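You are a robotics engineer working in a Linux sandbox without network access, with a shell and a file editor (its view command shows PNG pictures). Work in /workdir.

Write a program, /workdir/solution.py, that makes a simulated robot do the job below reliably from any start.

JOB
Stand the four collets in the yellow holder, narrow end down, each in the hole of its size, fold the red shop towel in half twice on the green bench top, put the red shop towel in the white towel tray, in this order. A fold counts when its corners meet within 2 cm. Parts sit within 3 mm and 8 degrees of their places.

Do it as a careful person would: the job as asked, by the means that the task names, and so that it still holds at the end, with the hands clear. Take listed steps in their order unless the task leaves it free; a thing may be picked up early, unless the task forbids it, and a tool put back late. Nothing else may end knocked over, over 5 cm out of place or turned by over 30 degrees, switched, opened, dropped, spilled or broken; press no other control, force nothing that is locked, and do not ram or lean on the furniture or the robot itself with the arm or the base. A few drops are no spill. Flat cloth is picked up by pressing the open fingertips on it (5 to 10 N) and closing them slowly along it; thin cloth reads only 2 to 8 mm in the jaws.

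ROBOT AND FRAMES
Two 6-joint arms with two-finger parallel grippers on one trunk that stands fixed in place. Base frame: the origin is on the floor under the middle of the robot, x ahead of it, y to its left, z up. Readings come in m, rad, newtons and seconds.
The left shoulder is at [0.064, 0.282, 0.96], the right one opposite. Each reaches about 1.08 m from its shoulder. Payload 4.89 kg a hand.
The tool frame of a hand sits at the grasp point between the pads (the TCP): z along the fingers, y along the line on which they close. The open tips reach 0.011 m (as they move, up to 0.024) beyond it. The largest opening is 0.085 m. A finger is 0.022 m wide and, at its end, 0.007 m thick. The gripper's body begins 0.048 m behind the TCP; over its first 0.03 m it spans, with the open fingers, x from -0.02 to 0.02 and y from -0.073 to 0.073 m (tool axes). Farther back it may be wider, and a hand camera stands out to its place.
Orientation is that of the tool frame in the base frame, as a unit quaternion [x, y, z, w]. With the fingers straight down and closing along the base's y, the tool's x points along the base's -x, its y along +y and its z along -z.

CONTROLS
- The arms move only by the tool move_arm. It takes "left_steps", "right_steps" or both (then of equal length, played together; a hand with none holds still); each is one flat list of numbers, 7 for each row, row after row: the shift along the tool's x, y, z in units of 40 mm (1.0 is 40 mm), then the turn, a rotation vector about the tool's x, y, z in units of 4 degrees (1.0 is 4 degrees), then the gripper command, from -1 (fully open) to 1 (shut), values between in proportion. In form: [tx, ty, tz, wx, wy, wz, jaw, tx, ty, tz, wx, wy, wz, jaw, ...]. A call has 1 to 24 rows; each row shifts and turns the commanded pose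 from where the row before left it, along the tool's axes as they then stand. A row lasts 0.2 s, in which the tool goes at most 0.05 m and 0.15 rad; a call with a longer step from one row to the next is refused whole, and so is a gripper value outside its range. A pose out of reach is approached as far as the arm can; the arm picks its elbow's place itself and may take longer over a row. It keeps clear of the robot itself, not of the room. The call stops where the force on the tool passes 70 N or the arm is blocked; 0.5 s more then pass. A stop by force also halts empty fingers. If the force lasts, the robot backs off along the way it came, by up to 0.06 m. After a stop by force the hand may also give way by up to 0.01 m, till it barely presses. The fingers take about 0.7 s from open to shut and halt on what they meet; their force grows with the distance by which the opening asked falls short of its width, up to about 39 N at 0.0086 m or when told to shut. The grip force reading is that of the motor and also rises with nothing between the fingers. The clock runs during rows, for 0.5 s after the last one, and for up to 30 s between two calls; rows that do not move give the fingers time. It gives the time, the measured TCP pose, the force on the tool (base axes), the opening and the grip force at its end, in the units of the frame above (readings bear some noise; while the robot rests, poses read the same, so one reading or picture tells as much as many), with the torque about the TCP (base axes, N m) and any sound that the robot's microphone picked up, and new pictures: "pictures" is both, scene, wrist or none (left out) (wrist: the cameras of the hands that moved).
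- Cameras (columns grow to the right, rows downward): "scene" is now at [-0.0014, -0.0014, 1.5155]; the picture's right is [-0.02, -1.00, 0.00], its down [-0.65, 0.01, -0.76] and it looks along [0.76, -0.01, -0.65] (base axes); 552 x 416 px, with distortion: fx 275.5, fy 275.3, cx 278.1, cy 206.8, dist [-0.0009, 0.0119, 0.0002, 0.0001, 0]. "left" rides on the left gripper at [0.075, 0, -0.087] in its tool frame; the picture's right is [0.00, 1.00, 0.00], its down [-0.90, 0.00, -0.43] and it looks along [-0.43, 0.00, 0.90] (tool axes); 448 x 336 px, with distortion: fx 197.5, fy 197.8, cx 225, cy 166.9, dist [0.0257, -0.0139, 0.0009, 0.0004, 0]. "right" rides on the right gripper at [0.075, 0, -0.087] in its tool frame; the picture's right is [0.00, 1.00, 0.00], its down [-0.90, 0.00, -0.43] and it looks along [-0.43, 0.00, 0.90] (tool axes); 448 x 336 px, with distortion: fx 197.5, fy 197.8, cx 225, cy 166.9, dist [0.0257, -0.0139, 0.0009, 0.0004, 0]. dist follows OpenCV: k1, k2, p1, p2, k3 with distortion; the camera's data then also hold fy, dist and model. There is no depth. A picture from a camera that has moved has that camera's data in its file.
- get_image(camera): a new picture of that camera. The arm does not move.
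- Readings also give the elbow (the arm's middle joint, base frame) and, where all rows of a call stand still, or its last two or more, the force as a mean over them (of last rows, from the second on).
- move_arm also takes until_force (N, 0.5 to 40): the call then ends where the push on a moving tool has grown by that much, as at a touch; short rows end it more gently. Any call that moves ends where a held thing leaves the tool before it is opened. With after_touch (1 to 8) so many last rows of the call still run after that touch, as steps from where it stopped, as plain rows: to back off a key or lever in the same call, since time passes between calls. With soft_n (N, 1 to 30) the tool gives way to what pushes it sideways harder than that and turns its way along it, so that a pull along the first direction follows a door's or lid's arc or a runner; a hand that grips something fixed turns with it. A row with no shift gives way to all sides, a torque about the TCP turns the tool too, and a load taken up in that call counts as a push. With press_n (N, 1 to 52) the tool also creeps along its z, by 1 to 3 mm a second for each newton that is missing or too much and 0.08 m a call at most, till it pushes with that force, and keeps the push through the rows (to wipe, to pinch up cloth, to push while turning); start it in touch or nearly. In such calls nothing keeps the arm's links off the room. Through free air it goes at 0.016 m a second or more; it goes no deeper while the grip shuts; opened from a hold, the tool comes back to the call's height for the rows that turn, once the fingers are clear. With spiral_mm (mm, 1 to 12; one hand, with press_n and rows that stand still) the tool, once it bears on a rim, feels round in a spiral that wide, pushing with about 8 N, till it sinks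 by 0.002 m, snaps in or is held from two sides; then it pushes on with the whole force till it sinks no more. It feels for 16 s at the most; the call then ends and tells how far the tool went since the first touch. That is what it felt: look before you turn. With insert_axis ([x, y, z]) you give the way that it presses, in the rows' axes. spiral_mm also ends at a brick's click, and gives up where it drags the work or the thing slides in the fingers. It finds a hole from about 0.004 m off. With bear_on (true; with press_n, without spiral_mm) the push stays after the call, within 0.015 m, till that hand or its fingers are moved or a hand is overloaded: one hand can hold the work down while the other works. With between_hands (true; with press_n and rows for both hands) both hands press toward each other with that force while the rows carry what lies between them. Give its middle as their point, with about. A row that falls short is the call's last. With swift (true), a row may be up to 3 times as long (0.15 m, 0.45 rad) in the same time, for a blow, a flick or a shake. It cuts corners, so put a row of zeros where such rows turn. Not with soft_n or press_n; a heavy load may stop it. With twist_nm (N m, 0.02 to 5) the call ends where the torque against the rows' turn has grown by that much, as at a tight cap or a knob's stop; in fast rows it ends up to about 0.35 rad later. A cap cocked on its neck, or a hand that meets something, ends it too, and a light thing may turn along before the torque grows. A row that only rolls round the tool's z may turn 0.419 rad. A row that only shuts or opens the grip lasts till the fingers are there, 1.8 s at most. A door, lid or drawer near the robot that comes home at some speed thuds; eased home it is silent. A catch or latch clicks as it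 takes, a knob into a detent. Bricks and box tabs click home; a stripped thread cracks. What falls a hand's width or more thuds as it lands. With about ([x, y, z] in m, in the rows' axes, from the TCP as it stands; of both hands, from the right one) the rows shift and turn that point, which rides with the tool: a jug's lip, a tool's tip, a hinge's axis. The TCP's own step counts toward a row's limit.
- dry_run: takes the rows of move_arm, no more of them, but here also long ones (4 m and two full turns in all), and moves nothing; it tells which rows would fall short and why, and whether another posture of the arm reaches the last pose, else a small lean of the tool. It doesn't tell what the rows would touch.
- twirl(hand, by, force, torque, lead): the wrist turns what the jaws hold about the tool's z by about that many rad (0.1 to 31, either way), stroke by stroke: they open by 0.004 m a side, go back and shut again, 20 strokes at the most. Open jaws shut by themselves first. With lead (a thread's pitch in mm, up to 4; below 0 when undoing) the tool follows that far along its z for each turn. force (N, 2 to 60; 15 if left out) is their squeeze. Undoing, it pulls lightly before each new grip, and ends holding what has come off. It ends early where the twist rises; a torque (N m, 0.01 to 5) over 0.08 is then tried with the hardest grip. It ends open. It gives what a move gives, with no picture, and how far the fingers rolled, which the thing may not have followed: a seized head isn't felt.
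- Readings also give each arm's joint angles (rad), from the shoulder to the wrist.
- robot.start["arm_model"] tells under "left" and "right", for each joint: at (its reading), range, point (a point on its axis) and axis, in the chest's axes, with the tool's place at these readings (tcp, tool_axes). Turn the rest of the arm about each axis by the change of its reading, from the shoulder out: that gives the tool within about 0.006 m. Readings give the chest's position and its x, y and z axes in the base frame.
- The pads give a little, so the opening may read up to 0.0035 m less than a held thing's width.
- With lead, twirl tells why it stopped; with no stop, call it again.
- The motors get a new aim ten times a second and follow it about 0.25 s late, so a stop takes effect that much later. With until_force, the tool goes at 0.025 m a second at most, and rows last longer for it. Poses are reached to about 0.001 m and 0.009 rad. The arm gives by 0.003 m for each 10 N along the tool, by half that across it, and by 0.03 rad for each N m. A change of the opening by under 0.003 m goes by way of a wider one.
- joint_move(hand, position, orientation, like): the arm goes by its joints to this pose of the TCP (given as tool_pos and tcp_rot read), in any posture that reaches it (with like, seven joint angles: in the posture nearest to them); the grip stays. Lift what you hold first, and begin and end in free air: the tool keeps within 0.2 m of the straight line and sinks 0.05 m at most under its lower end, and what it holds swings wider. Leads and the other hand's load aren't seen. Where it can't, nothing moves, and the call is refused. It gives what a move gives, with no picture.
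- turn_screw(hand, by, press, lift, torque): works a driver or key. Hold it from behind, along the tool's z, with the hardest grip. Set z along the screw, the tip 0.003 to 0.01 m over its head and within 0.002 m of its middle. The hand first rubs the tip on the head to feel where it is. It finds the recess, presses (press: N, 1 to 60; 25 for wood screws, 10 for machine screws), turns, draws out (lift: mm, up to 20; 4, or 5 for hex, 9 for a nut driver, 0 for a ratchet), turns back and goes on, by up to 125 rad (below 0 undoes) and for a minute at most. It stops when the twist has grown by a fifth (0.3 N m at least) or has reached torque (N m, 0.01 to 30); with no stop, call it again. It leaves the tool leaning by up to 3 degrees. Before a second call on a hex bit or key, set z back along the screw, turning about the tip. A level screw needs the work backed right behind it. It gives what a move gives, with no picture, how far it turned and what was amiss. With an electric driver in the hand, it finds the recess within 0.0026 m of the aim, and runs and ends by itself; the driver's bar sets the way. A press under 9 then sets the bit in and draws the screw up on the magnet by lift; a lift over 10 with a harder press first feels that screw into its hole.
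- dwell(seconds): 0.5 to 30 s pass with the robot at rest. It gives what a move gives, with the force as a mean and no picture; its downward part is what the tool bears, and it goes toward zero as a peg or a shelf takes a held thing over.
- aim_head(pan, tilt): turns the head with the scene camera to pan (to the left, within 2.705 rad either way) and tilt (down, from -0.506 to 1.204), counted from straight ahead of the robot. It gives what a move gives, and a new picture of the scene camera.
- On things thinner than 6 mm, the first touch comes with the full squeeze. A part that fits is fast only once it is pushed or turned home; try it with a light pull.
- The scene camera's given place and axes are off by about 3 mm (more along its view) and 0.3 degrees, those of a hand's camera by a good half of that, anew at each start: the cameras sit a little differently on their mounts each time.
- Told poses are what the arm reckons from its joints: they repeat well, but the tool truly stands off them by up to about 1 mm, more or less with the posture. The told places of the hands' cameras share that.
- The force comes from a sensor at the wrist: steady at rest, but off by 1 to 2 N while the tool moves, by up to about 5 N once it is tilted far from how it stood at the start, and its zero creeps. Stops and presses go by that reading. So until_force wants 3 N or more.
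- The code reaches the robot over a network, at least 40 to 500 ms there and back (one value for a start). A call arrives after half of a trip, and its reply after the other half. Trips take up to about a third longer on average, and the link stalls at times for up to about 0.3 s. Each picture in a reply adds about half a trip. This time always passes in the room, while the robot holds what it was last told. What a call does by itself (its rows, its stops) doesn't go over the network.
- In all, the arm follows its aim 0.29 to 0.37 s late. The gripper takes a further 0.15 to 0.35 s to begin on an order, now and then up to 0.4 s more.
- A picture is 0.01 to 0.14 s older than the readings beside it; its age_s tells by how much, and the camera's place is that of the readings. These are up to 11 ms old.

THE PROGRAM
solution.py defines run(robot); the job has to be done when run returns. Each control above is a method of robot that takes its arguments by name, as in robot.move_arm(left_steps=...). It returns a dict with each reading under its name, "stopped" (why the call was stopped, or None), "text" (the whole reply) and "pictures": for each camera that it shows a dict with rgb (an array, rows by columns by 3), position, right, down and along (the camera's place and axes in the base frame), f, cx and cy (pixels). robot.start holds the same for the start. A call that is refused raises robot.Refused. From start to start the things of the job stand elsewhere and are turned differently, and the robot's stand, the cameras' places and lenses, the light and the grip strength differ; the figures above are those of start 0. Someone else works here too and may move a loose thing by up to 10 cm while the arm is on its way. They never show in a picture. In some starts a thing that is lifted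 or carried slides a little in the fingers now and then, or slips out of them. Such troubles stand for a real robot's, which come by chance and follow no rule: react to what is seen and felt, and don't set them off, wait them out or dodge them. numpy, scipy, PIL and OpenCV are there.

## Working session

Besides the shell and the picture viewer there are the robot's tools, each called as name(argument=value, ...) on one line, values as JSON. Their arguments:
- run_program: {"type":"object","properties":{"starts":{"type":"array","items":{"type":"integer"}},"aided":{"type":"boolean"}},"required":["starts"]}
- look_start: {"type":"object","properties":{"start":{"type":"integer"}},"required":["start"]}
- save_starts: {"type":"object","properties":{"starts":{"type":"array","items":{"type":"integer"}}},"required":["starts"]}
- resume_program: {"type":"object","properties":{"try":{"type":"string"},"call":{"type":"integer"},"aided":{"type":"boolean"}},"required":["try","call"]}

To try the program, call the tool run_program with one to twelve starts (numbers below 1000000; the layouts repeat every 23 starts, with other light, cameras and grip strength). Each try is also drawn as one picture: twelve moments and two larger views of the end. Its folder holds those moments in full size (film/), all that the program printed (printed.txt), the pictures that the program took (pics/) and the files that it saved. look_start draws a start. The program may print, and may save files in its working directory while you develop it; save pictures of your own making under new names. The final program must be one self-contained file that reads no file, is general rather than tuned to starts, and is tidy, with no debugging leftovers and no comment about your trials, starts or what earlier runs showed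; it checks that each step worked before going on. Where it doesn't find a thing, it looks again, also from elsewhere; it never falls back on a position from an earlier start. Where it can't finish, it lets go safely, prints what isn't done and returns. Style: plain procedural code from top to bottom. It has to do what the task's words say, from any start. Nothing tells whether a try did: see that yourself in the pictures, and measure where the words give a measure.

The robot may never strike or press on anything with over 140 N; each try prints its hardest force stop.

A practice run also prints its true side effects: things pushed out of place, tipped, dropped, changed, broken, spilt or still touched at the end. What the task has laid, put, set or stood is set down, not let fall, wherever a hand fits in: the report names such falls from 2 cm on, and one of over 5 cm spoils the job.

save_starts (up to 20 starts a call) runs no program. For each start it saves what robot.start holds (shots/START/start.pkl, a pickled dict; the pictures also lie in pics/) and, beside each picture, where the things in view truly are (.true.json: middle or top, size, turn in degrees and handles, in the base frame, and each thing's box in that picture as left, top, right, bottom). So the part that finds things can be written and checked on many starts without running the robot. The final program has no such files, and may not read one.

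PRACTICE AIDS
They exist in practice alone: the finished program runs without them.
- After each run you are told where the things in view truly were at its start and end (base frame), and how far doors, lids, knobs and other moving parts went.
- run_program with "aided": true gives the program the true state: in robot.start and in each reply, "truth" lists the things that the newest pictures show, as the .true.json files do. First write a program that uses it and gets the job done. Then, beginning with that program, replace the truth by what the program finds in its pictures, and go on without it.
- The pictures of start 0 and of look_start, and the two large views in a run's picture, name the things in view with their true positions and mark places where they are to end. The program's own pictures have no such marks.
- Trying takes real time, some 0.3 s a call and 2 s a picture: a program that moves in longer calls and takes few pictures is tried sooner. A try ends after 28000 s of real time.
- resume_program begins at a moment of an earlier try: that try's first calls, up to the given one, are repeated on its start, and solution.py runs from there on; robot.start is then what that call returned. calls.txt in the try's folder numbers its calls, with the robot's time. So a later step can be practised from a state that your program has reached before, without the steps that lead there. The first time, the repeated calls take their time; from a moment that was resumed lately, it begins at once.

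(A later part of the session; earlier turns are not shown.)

View /workdir/v/a.png

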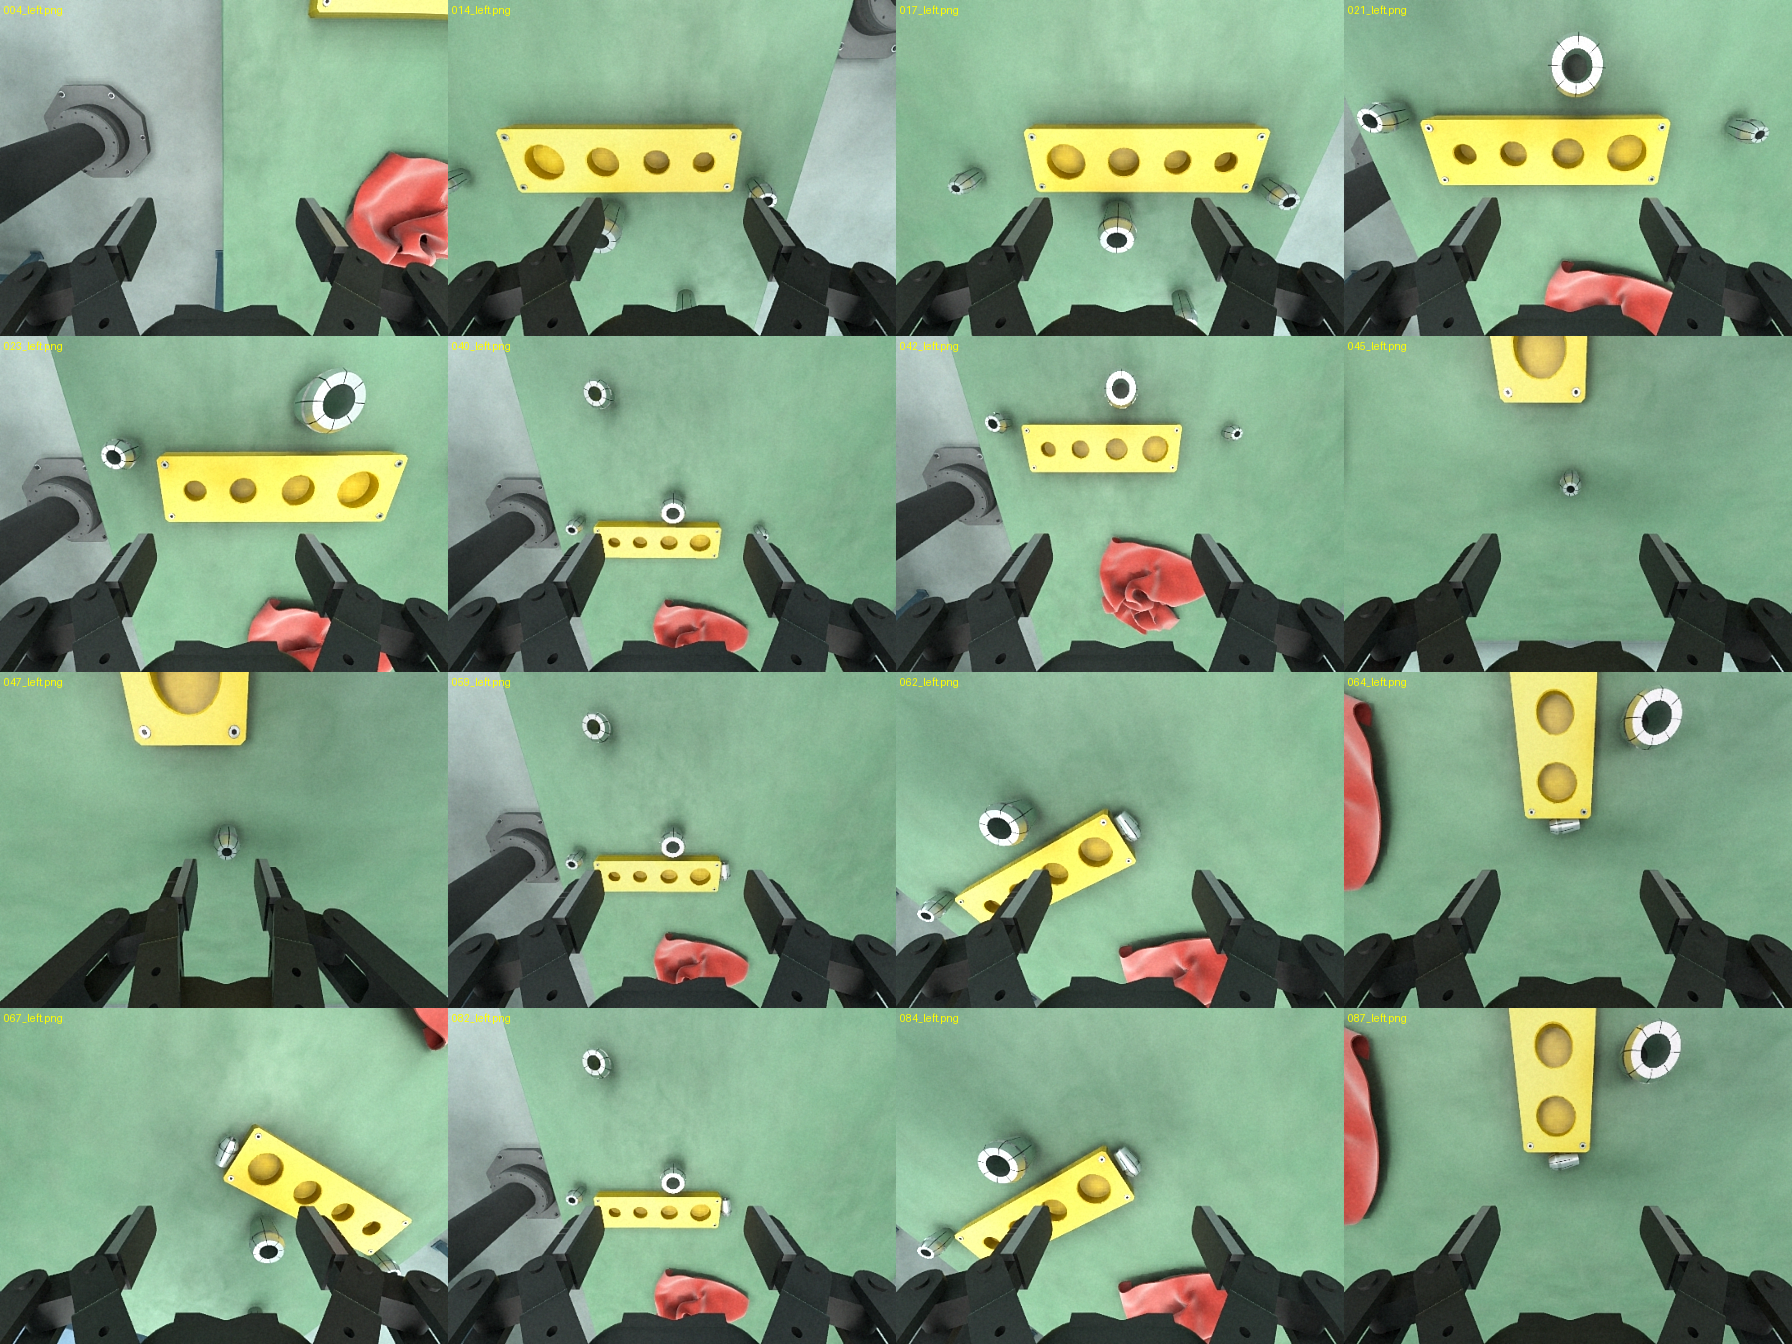

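```bash
cd /workdir; cat dev/m_parts.py; grep -n "def finger_room" -A25 dev/*.py | head -60; grep -n "def note_obstacles" -A25 dev/m_*.py
```

```text
# ---------------------------------------------------------------- seeing collets and holder

def lattice(half, step):
    marks = np.arange(-half, half + step / 2, step)
    return np.array([[x, y, 0] for x in marks for y in marks])


def rim_steps(pic, image, centres, radius, ring=ALL_ROUND):
    """For each centre, how much brighter the image is just outside a circle than inside, all round."""
    soft = np.clip(np.linalg.norm(centres[0] - pic["position"]) / pic["f"], 0.001, 0.002)
    outer, inner = (sample(pic, centres[:, None] + (radius + side) * ring, image) for side in (soft, -soft))
    return outer - inner


def whiteness(pic):
    if "whiteness" not in pic:
        pic["whiteness"] = np.log(pic["rgb"].min(2) + np.float32(25))
    return pic["whiteness"]


def face_scores(pic, kind, tops, ring=ALL_ROUND):
    """For each top, how well a dark bore shows there, and how well a bright face."""
    bore = rim_steps(pic, whiteness(pic), tops, COLLETS[kind]["bore"] / 2, ring)
    face = -rim_steps(pic, whiteness(pic), tops, COLLETS[kind]["face"] / 2, ring)
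    return [steps.mean(1) - 0.7 * steps.std(1) for steps in (bore, face)]


def fit_face(pic, kind, top, half=0.003, bright=True):
    """Score and place of the best match, near the top given, of an upright collet's wide end."""
    for grid in (lattice(half, 0.001), lattice(0.001, 0.0002)):
        inside, outside = face_scores(pic, kind, top + grid)
        scores = np.minimum(inside + outside, 5 * np.minimum(inside, outside)) if bright else inside
        top = top + grid[np.argmax(scores)]
    return scores.max(), top


def yellow_share(pic, kind, top, ring=ALL_ROUND):
    """How much of a collet's face at this place shows the holder's yellow instead of steel."""
    face = top + (COLLETS[kind]["bore"] + COLLETS[kind]["face"]) / 4 * ring
    return is_yellow(sample(pic, face[None])).mean()


def bore_near(pic, kind, top, half):
    """Where the collet's bore is, or None. Right under the hand its face mirrors the hand and is not bright."""
    score, found = fit_face(pic, kind, top, half, bright=False)
    note(" bore", kind, float(score), found - top, yellow_share(pic, kind, found))
    return found if score > 0.33 and yellow_share(pic, kind, found) < 0.4 else None


def standing_collets(pic):
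    """Score, kind and top of each collet that the picture shows upright on the bench."""
    image = whiteness(pic)
    pits = np.max([cv2.GaussianBlur(image, (0, 0), 1.6 * s) - cv2.GaussianBlur(image, (0, 0), s)
                   for s in (1.2, 2, 3.2, 5, 8)], 0) * past_fingers(pic)
    spots = np.argwhere((pits == ndimage.maximum_filter(pits, 9)) & (pits > 0.05))
    found = []
    for row, col in sorted(spots, key=lambda spot: -pits[tuple(spot)])[:25]:
        fits = []
        for kind, collet in COLLETS.items():
            z = state["bench"] + collet["length"]
            score, top = fit_face(pic, kind, np.r_[on_plane(pic, [col, row], z)[0], z])
            fits.append((score, kind, top))
        found.append(max(fits, key=lambda fit: fit[0]))
    return sorted([fit for fit in found if fit[0] > 0.25], key=lambda fit: -fit[0])


def cocked_collet(pics, kind):
    """Middle and axis of the collet if it sticks aslant in its hole, wide end up; otherwise None."""
    hole, length, fits = state["holes"][kind][:3], COLLETS[kind]["length"], []
    grid = np.vstack([lattice(0.004, 0.001) + (length - depth) * UP for depth in np.arange(0.002, 0.015, 0.002)])
    for tilt, turn in itertools.product((0.35, 0.5, 0.65, 0.8), np.arange(24) * np.pi / 12):
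        rot = Rotation.from_euler("yz", [tilt, turn]).as_matrix()
        tops = hole + grid @ rot.T
        scores = np.median([face_scores(pic, kind, tops, ALL_ROUND @ rot.T)[0] for pic in pics], 0)
        fits.append((scores.max(), tops[np.argmax(scores)], rot))
    score, top, rot = max(fits, key=lambda fit: fit[0])
    yellow = np.median([yellow_share(pic, kind, top, ALL_ROUND @ rot.T) for pic in pics])
    note(" cocked", kind, float(score), top, rot[:, 2], yellow)
    return (top - length / 2 * rot[:, 2], rot[:, 2]) if score > 0.15 and yellow < 0.6 else None


def holes_in(pic, centres):
    """Middle and radius of the holder's four round holes among the places given, the smallest first."""
    image, radii = np.log(pic["rgb"].sum(2) + 60.0), np.arange(0.008, 0.021, 0.0005)
    scores = np.array([np.percentile(rim_steps(pic, image, centres, radius), 20, 1) for radius in radii])
    holes = []
    for _ in COLLETS:
        size, index = np.unravel_index(np.argmax(scores), scores.shape)
        if scores[size, index] < 0.02:
            return None
        near = centres[index] + lattice(0.0014, 0.0002)
        fine = radii[size] + np.arange(-4, 5) * 0.0002
        fits = np.array([np.sqrt(np.maximum(rim_steps(pic, image, near, radius), 0)).mean(1) for radius in fine])
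        best = np.unravel_index(np.argmax(fits), fits.shape)
        holes.append(np.r_[near[best[1]], fine[best[0]]])
        scores[:, np.linalg.norm(centres - centres[index], axis=1) < 0.025] = 0
    return np.array(sorted(holes, key=lambda hole: hole[3]))


def steel_share(pic):
    """From 0 to 1, how near each pixel's hue is to plain grey, judged against the bench's green."""
    rgb = cv2.GaussianBlur(pic["rgb"].astype(np.float32), (0, 0), 0.7) + 8
    tint = np.log(rgb[..., ::2] / rgb[..., 1:2])
    grey = np.median(tint[is_green(rgb)], 0) + [0.24, 0.18]
    return np.clip(1.5 - np.linalg.norm(tint - grey, axis=2) / 0.18, 0, 1).astype(np.float32)


def collet_skin(kind):
    """Points and area-sized normals over a collet whose wide end points along z."""
    radius, length, face = (COLLETS[kind][key] * part for key, part in (("width", 0.5), ("length", 1), ("face", 0.5)))
    narrow = radius - 0.1 * length
    corners = [(0, 0), (narrow, 0), (radius, 0.68), (radius, 0.76), (radius, 0.84), (face, 1), (0, 1)]
    rings = np.vstack([np.linspace(a, b, count, endpoint=False)
                       for a, b, count in zip(corners, corners[1:], (3, 7, 1, 1, 2, 3))] + corners[-1:])
    rings = (rings - [0, 0.5]) * [1, length]
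    middles, steps = (rings[1:] + rings[:-1]) / 2, np.diff(rings, axis=0)
    ways = heading(np.arange(20) * np.pi / 10).T
    points = np.array([[*(r * way), z] for r, z in middles for way in ways])
    normals = np.array([[*(r * dz * way), -r * dr] for (r, _), (dr, dz) in zip(middles, steps) for way in ways])
    return points, normals * np.pi / 10 / (2 * radius * length)


def fit_collet(pics, kind, start):
    """Score, middle and axis (towards the wide end) of a collet in any attitude, from several pictures."""
    points, normals = collet_skin(kind)
    groove = abs(points[:, 2] / COLLETS[kind]["length"] - 0.22) < 0.01
    bore = np.linalg.norm(points[:, :2], axis=1) < COLLETS[kind]["bore"] / 2
    lines = [cv2.morphologyEx(whiteness(pic), cv2.MORPH_BLACKHAT, np.ones((5, 5))) for pic in pics]
    layers = [np.dstack([steel_share(pic), cv2.GaussianBlur(dark, (0, 0), 0.8)]) for pic, dark in zip(pics, lines)]

    def placed(values):
        return start + 0.01 * values[:3], Rotation.from_euler("yz", values[3:]).as_matrix()

    def misfit(values):
        middle, rot = placed(values)
        there, out, total = middle + points @ rot.T, normals @ rot.T, 0
        for pic, layer in zip(pics, layers):
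            sight = unit(pic["position"] - middle)
            shown = np.maximum(out @ sight, 0)
            skyward = np.clip(0.5 + 3 * (2 * shown * out[:, 2] / (out * out).sum(1) - sight[2]), 0, 1)
            steel, dark = sample(pic, there[None], layer)[0].T
            total += (shown * ~bore) @ (skyward * (steel - skyward / 2))
            total += 4 * shown[groove] @ (2 * dark - np.roll(dark, 20) - np.roll(dark, -20))[groove]
        return -total / len(pics)

    def refined(values, calls):
        options = {"initial_simplex": values + 0.3 * np.vstack([np.zeros(5), np.eye(5)]), "maxfev": calls}
        return optimize.minimize(misfit, values, method="Nelder-Mead", options=options)

    rough = [refined(np.array([0, 0, 0, tilt, turn]), 50)
             for tilt in (0.6, 1.5, 2.4) for turn in np.arange(8) * np.pi / 4]
    best = min((refined(fit.x, 200) for fit in sorted(rough, key=lambda fit: fit.fun)[:6]), key=lambda fit: fit.fun)
    middle, rot = placed(best.x)
    return -best.fun, middle, rot[:, 2]


def steel_spots(pic):
    """Places on the bench where the picture shows steel that is none of the known collets, the largest first."""
    points = chart_points(state["bench"] + 0.025)
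    steel = sample(pic, points, steel_share(pic) * past_fingers(pic)) > 0.6
    steel &= state["top"] & (points[..., 0] > state["front"] + 0.02) & (outside_box(state["tray"], points) > 0.02)
    steel &= outside_box(state["holder"], points) < 0.36
    steel = ndimage.binary_fill_holes(steel).astype(np.uint8)
    labels, _ = ndimage.label(cv2.morphologyEx(steel, cv2.MORPH_OPEN, disc(0.003)))
    areas = np.bincount(labels.ravel()) * CELL ** 2
    spots = [points[labels == k].mean(0) for k in np.argsort(-areas) if 0.0001 < areas[k] < 0.004]
    for kind, (middle, axis) in state["collets"].items():
        top = middle + 0.4 * COLLETS[kind]["length"] * abs(axis[2]) * UP
        spots = [spot for spot in spots
                 if np.linalg.norm(np.cross(top - spot, unit(spot - pic["position"]))) > COLLETS[kind]["width"] / 2]
    return spots
dev/final_056.py:159:def finger_room(q, width, others):
dev/final_056.py-160-    """How far the fingers, opened so wide, stay from the balls given."""
dev/final_056.py-161-    own = np.array([[x, side * (width / 2 + r - 0.001), -z - tip_shortfall(width), r] for side in (1, -1)
dev/final_056.py-162-                    for x, z, r in ((0.007, 0.005, 0.005), (0, 0.005, 0.005), (-0.007, 0.005, 0.005),
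dev/final_056.py-163-                                    (0.006, 0.018, 0.006), (-0.006, 0.018, 0.006), (0, 0.042, 0.014))])
dev/final_056.py-164-    return ball_gap(np.c_[q[:3] + own[:, :3] @ axes(q).T, own[:, 3]], others)
dev/final_056.py-165-
dev/final_056.py-166-
dev/final_056.py-167-def outward(hand, xy):
dev/final_056.py-168-    return unit(np.asarray(xy[:2]) - [0.06, 0.3 * SIDE[hand]])
dev/final_056.py-169-
dev/final_056.py-170-
dev/final_056.py-171-def within_reach(hand, q):
dev/final_056.py-172-    """The pose with its fingers leant away from the shoulder as far as the reach demands."""
dev/final_056.py-173-    for part in np.linspace(0, 1, 19):
dev/final_056.py-174-        leant = pose(q, q[2], (1 - part) * q[3:5] + part * 0.9 * outward(hand, q), q[5])
dev/final_056.py-175-        if reaches(hand, leant):
dev/final_056.py-176-            break
dev/final_056.py-177-    return leant
dev/final_056.py-178-
dev/final_056.py-179-
dev/final_056.py-180-# ---------------------------------------------------------------- moving
dev/final_056.py-181-
dev/final_056.py-182-def rows_between(poses, widths):
dev/final_056.py-183-    rows = []
dev/final_056.py-184-    for a, b, width in zip(poses, poses[1:], widths):
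--
dev/final_066.py:159:def finger_room(q, width, others):
dev/final_066.py-160-    """How far the fingers, opened so wide, stay from the balls given."""
dev/final_066.py-161-    own = np.array([[x, side * (width / 2 + r - 0.001), -z - tip_shortfall(width), r] for side in (1, -1)
dev/final_066.py-162-                    for x, z, r in ((0.007, 0.005, 0.005), (0, 0.005, 0.005), (-0.007, 0.005, 0.005),
dev/final_066.py-163-                                    (0.006, 0.018, 0.006), (-0.006, 0.018, 0.006), (0, 0.042, 0.014))])
dev/final_066.py-164-    return ball_gap(np.c_[q[:3] + own[:, :3] @ axes(q).T, own[:, 3]], others)
dev/final_066.py-165-
dev/final_066.py-166-
dev/final_066.py-167-def outward(hand, xy):
dev/final_066.py-168-    return unit(np.asarray(xy[:2]) - [0.06, 0.3 * SIDE[hand]])
dev/final_066.py-169-
dev/final_066.py-170-
dev/final_066.py-171-def within_reach(hand, q):
dev/final_066.py-172-    """The pose with its fingers leant away from the shoulder as far as the reach demands."""
dev/final_066.py-173-    for part in np.linspace(0, 1, 19):
dev/final_066.py-174-        leant = pose(q, q[2], (1 - part) * q[3:5] + part * 0.9 * outward(hand, q), q[5])
dev/final_066.py-175-        if reaches(hand, leant):
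dev/final_066.py-176-            break
dev/final_066.py-177-    return leant
dev/final_066.py-178-
dev/final_066.py-179-
dev/final_066.py-180-# ---------------------------------------------------------------- moving
dev/final_066.py-181-
dev/final_066.py-182-def rows_between(poses, widths):
dev/final_066.py-183-    rows = []
dev/final_066.py-184-    for a, b, width in zip(poses, poses[1:], widths):
--
dev/m_motion.py:160:def finger_room(q, width, others):
dev/m_motion.py-161-    """How far the fingers, opened so wide, stay from the balls given."""
dev/m_motion.py-162-    own = np.array([[x, side * (width / 2 + r - 0.001), -z - tip_shortfall(width), r] for side in (1, -1)
dev/m_motion.py-163-                    for x, z, r in ((0.007, 0.005, 0.005), (0, 0.005, 0.005), (-0.007, 0.005, 0.005),
dev/m_motion.py-164-                                    (0.006, 0.018, 0.006), (-0.006, 0.018, 0.006), (0, 0.042, 0.014))])
dev/m_motion.py-165-    return ball_gap(np.c_[q[:3] + own[:, :3] @ axes(q).T, own[:, 3]], others)
dev/m_survey.py:77:def note_obstacles(but=None):
dev/m_survey.py-78-    """Balls along the rims of holder and tray and over the collets."""
dev/m_survey.py-79-    balls = []
dev/m_survey.py-80-    for name in ("holder", "tray"):
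dev/m_survey.py-81-        points, rim = box_points(state[name], 0.008, 0.004)
dev/m_survey.py-82-        balls += [np.r_[point - 0.004 * UP, 0.004] for point in points[rim]]
dev/m_survey.py-83-    for kind, (middle, axis) in state["collets"].items():
dev/m_survey.py-84-        radius, length = COLLETS[kind]["width"] / 2, COLLETS[kind]["length"]
dev/m_survey.py-85-        balls += [np.r_[middle + part * length * axis, radius] for part in (0.25, -0.1) if kind != but]
dev/m_survey.py-86-    state["obstacles"] = np.array(balls)
dev/m_survey.py-87-
dev/m_survey.py-88-
dev/m_survey.py-89-def eye_pose(hand, xy, height, yaw):
dev/m_survey.py-90-    """A pose whose fingers point at the place from so high above the bench."""
dev/m_survey.py-91-    q = within_reach(hand, pose(xy, state["bench"] + height, yaw=yaw))
dev/m_survey.py-92-    return within_reach(hand, shifted(q, -0.5 * height * q[3:5]))
dev/m_survey.py-93-
dev/m_survey.py-94-
dev/m_survey.py-95-def measure_bench():
dev/m_survey.py-96-    """Touches the bench beside the holder for its height and looks at its front edge from close by."""
dev/m_survey.py-97-    y = state["holder"]["middle"][1] - 0.15
dev/m_survey.py-98-    go("left", eye_pose("left", (state["front"], y), 0.12, -np.pi / 2), width=OPEN, rest=1)
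dev/m_survey.py-99-    pic = picture("left")
dev/m_survey.py-100-    colours, seen = chart(pic, state["bench"])
dev/m_survey.py-101-    colours = cv2.GaussianBlur(colours, (0, 0), 1)
dev/m_survey.py-102-    bare = (is_green(colours) | (colours.min(2) > 215)) & seen & (chart_points(0)[..., 0] > state["front"])
```

```bash
cd /workdir; cat dev/m_motion.py
```

```text
import itertools

import cv2
import numpy as np
from scipy import ndimage, optimize
from scipy.spatial.transform import Rotation

HANDS = ("left", "right")
SIDE = {"left": 1, "right": -1}
OTHER = {"left": "right", "right": "left"}
OPEN = 0.085
TIP = 0.024
UP = np.array([0.0, 0.0, 1.0])
YAWS = np.radians(np.arange(-150, 151, 15))
ALL_ROUND = np.array([[np.cos(a), np.sin(a), 0] for a in np.arange(24) * np.pi / 12])
DOWNWARD = np.diag([-1.0, 1.0, -1.0])

CELL = 0.0015
CHART_CORNER = np.array([1.25, 0.85])
CHART_SHAPE = (500, 1134)

# One finger's outline in the picture of its hand's camera, in focal lengths from the middle.
FINGER_OPEN = np.array([[-1.3, 0.45], [-0.78, 0.36], [-0.64, 0.33], [-0.45, 0.1], [-0.31, 0.1], [-0.3, 0.3],
                        [-0.42, 0.6], [0, 0.6], [0, 1], [-1.3, 1]])
FINGER_SHUT = np.array([[-1.3, 0.9], [-0.5, 0.4], [-0.3, 0.36], [-0.15, 0.03], [0.04, 0.03], [0.04, 0.3],
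                        [0.04, 0.6], [0, 0.6], [0, 1], [-1.3, 1]])

COLLETS = {"tiny": {"width": 0.021, "length": 0.0315, "face": 0.015, "bore": 0.008},
           "small": {"width": 0.026, "length": 0.034, "face": 0.02, "bore": 0.012},
           "medium": {"width": 0.033, "length": 0.04, "face": 0.0265, "bore": 0.016},
           "large": {"width": 0.041, "length": 0.046, "face": 0.034, "bore": 0.02}}

BENCH_HEIGHT = 0.74
HOLDER_HEIGHT, HOLE_FLOOR, CLEARANCE = 0.02, 0.006, 0.013
TRAY_HEIGHT, TRAY_FLOOR, TRAY_HALF = 0.03, 0.004, np.array([0.146, 0.119])

SHORT, LONG = 0.293, 0.402
SIZES = [(LONG, SHORT), (SHORT, LONG / 2), (LONG / 2, SHORT / 2)]
OVERSIZE = {1: (0.016, 0.0128), 2: (0.022, 0.014)}
PLEAT, PLEAT_INSET = 0.046, 0.042
OVERHANG, EDGE_GAP, STROKE, INSET = 0.025, 0.006, 0.009, 0.014
CORNER_BITE, STACK_BITE, LEAD = 0.032, 0.025, 0.054
TAUT = 0.002
MOVES = 50

state = {}


class Stuck(Exception):
    """The step in hand cannot be finished."""


# ---------------------------------------------------------------- poses
# A pose is (x, y, z, lean x, lean y, yaw): the place of the shut fingertips, the way and the
# angle by which the fingers point off the plumb line, and the hand's turn about them.

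def unit(v):
    return np.asarray(v, float) / max(np.linalg.norm(v), 1e-9)


def heading(angle):
    return np.array([np.cos(angle), np.sin(angle)])


def bearing(v):
    return float(np.arctan2(v[1], v[0]))


def wrap(angle):
    return (angle + np.pi) % (2 * np.pi) - np.pi


def across(v):
    return np.array([-v[1], v[0]])


def pose(xy, z, lean=(0.0, 0.0), yaw=0.0):
    return np.array([xy[0], xy[1], z, lean[0], lean[1], yaw], float)


def shifted(q, by):
    return q + np.r_[by, np.zeros(6 - len(by))]


def axes(q):
    turn = Rotation.from_rotvec([q[4], -q[3], 0]) * Rotation.from_rotvec([0, 0, q[5]])
    return turn.as_matrix() @ DOWNWARD


def pose_from(tip, rot):
    lean = unit(rot[:2, 2]) * np.arccos(np.clip(-rot[2, 2], -1, 1))
    spin = Rotation.from_rotvec([-lean[1], lean[0], 0]).as_matrix() @ rot @ DOWNWARD
    return pose(tip, tip[2], lean, bearing(spin[:, 0]))


def where(hand):
    rot = Rotation.from_quat(state["reading"][hand + "_tcp_rot"]).as_matrix()
    return pose_from(np.array(state["reading"][hand + "_tool_pos"]) + TIP * rot[:, 2], rot)


def opening(hand):
    return state["reading"][hand + "_grip_width"]


def tip_shortfall(width):
    """How far the open fingertips stay behind the place of the shut ones."""
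    return float(np.interp(width, [0, 0.02, 0.04, 0.06, OPEN], [0, 0.0004, 0.002, 0.0055, 0.013]))


def arm_joints(hand, q):
    """Middles of the wrist joints and of the elbow, and what is left of the reach or of the wrist's range."""
    along = axes(q)[:, 2]
    base = np.array([0.06, 0.42 * SIDE[hand], 0.96])
    wrist = q[:3] - (0.242 + TIP) * along
    out = (wrist - base)[:2]
    ahead = heading(bearing(out) + SIDE[hand] * np.arcsin(min(1, 0.134 / np.linalg.norm(out))))
    normal = np.r_[across(ahead), 0]
    knuckle = wrist - 0.1 * unit(np.cross(along, normal))
    cuff = knuckle + SIDE[hand] * 0.134 * normal
    span = np.linalg.norm(cuff - base)
    way = (cuff - base) / span
    foot = min(0.425, (0.425 ** 2 - 0.392 ** 2 + span ** 2) / (2 * span))
    elbow = base + foot * way + np.sqrt(0.425 ** 2 - foot ** 2) * np.cross(way, normal)
    bend = bearing([(cuff - elbow)[:2] @ ahead, (elbow - cuff)[2]]) + bearing([-along[2], along[:2] @ ahead])
    return wrist, knuckle, cuff, elbow, min(0.817 - span, 0.2 * (3.19 - bend))


def reaches(hand, q, margin=0.012):
    return arm_joints(hand, q)[4] > margin


def arm_balls(hand, q):
    """Balls (x, y, z, radius) that cover the hand, its camera, the forearm and the elbow."""
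    rot = axes(q)
    wrist, knuckle, cuff, elbow, _ = arm_joints(hand, q)
    own = np.array([[0, 0, -0.02, 0.025], [0, 0.035, -0.08, 0.035], [0, -0.035, -0.08, 0.035],
                    [0.075, 0, -0.115, 0.035], [0, 0, -0.14, 0.048], [0, 0, -0.2, 0.048],
                    [0, 0, -0.28, 0.055]])
    balls = [np.r_[q[:3] + rot @ b[:3], b[3]] for b in own]
    for a, b, count in ((wrist, knuckle, 2), (knuckle, cuff, 2), (cuff, elbow, 6)):
        balls += [np.r_[a + (b - a) * (k + 1) / count, 0.055] for k in range(count)]
    return np.array(balls + [np.r_[elbow + knuckle - cuff, 0.1]])


def ball_gap(a, b):
    return np.min(np.linalg.norm(a[:, None, :3] - b[None, :, :3], axis=2) - a[:, None, 3] - b[None, :, 3], initial=1)


def gap_between(poses):
    return ball_gap(*(arm_balls(hand, poses[hand]) for hand in HANDS))


def headroom(hand, q):
    """How far the arm, but for its fingers, stays from the bench and from what stands on it."""
    balls = arm_balls(hand, q)[1:]
    off = np.hypot(np.maximum(state["front"] - balls[:, 0], 0), np.maximum(balls[:, 2] - state["bench"], 0))
    return min(np.min(off - balls[:, 3]), ball_gap(balls, state["obstacles"]))


def finger_room(q, width, others):
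    """How far the fingers, opened so wide, stay from the balls given."""
    own = np.array([[x, side * (width / 2 + r - 0.001), -z - tip_shortfall(width), r] for side in (1, -1)
                    for x, z, r in ((0.007, 0.005, 0.005), (0, 0.005, 0.005), (-0.007, 0.005, 0.005),
                                    (0.006, 0.018, 0.006), (-0.006, 0.018, 0.006), (0, 0.042, 0.014))])
    return ball_gap(np.c_[q[:3] + own[:, :3] @ axes(q).T, own[:, 3]], others)


def outward(hand, xy):
    return unit(np.asarray(xy[:2]) - [0.06, 0.3 * SIDE[hand]])


def within_reach(hand, q):
    """The pose with its fingers leant away from the shoulder as far as the reach demands."""
    for part in np.linspace(0, 1, 19):
        leant = pose(q, q[2], (1 - part) * q[3:5] + part * 0.9 * outward(hand, q), q[5])
        if reaches(hand, leant):
            break
    return leant


# ---------------------------------------------------------------- moving

def rows_between(poses, widths):
    rows = []
    for a, b, width in zip(poses, poses[1:], widths):
        ra, rb = axes(a), axes(b)
        shift = ra.T @ ((b[:3] - TIP * rb[:, 2]) - (a[:3] - TIP * ra[:, 2]))
        turn = Rotation.from_matrix(ra.T @ rb).as_rotvec()
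        rows += [*(shift / 0.04), *(turn / np.radians(4)), np.clip(1 - 2 * width / OPEN, -1, 1)]
    return [float(value) for value in rows]


def play(tracks, widths, **options):
    """Runs each hand through its poses, one a row; returns why it stopped, or None."""
    count = len(next(iter(tracks.values())))
    size = int(np.ceil(count / np.ceil(count / 24)))
    last = {hand: where(hand) for hand in tracks}
    for first in range(0, count, size):
        steps = {}
        for hand, track in tracks.items():
            part, jaws = track[first:first + size], widths[hand][first:first + size]
            steps[hand + "_steps"] = rows_between([last[hand], *part], jaws)
            last[hand], state["jaws"][hand] = part[-1], jaws[-1]
        state["reading"] = state["robot"].move_arm(**steps, **options)
        if state["reading"]["stopped"]:
            break
    return state["reading"]["stopped"]


def travel(stations, step=0.045, turn=0.13, width=None, rest=0, **options):
    """Takes the hands named in the stations through them together, on straight lines."""
    last = {hand: where(hand) for hand in stations[0]}
    tracks = {hand: [] for hand in last}
    for station in stations:
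        count = 1
        for hand, q in station.items():
            far = np.linalg.norm((q - last[hand])[:3])
            angle = np.linalg.norm((q - last[hand])[3:5]) + abs(q[5] - last[hand][5])
            count = max(count, int(np.ceil(max(far / step, angle / turn, (far + TIP * angle) / 0.048))))
        for hand, q in station.items():
            tracks[hand] += list(np.linspace(last[hand], q, count + 1)[1:])
            last[hand] = q
    tracks = {hand: track + track[-1:] * rest for hand, track in tracks.items()}
    widths = {hand: [state["jaws"][hand] if width is None else width] * len(tracks[hand]) for hand in tracks}
    return play(tracks, widths, **options)


def go(hand, *poses, **options):
    return travel([{hand: q} for q in poses], **options)


def set_jaws(hands, width, rest=1):
    return travel([{hand: where(hand) for hand in hands}], width=width, rest=rest)


def squeeze(hands):
    """Shuts the jaws and waits until their force has built up."""
    set_jaws(hands, 0, rest=2)
    for _ in range(3):
        if all(state["reading"][hand + "_grip_force"] > 15 or opening(hand) < 0.0004 for hand in hands):
            break
        set_jaws(hands, 0)


def camera_axes(pic):
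    return np.array([pic["right"], pic["down"], pic["along"]])


def brightened(pic):
    """A copy of the picture; one that is too dark is smoothed and brought up to a usual brightness."""
    rgb, level = pic["rgb"], np.percentile(pic["rgb"][..., 1], 80)
    if level < 115:
        rgb = cv2.convertScaleAbs(cv2.GaussianBlur(rgb.astype(np.float32), (0, 0), 0.7), alpha=170 / max(level, 1))
    return dict(pic, rgb=rgb)


def picture(camera):
    """A new picture, with the camera's place put right by the error found for it."""
    pic = dict(brightened(state["robot"].get_image(camera=camera)["pictures"][camera]), opening=opening(camera))
    pic["position"] = np.array(pic["position"]) - state["camera error"].get(camera, np.zeros(3)) @ camera_axes(pic)
    return pic


def park(hands):
    travel([{hand: pose((0.55, 0.55 * SIDE[hand]), 1.05, yaw=-SIDE[hand] * 1.2) for hand in hands}])
```

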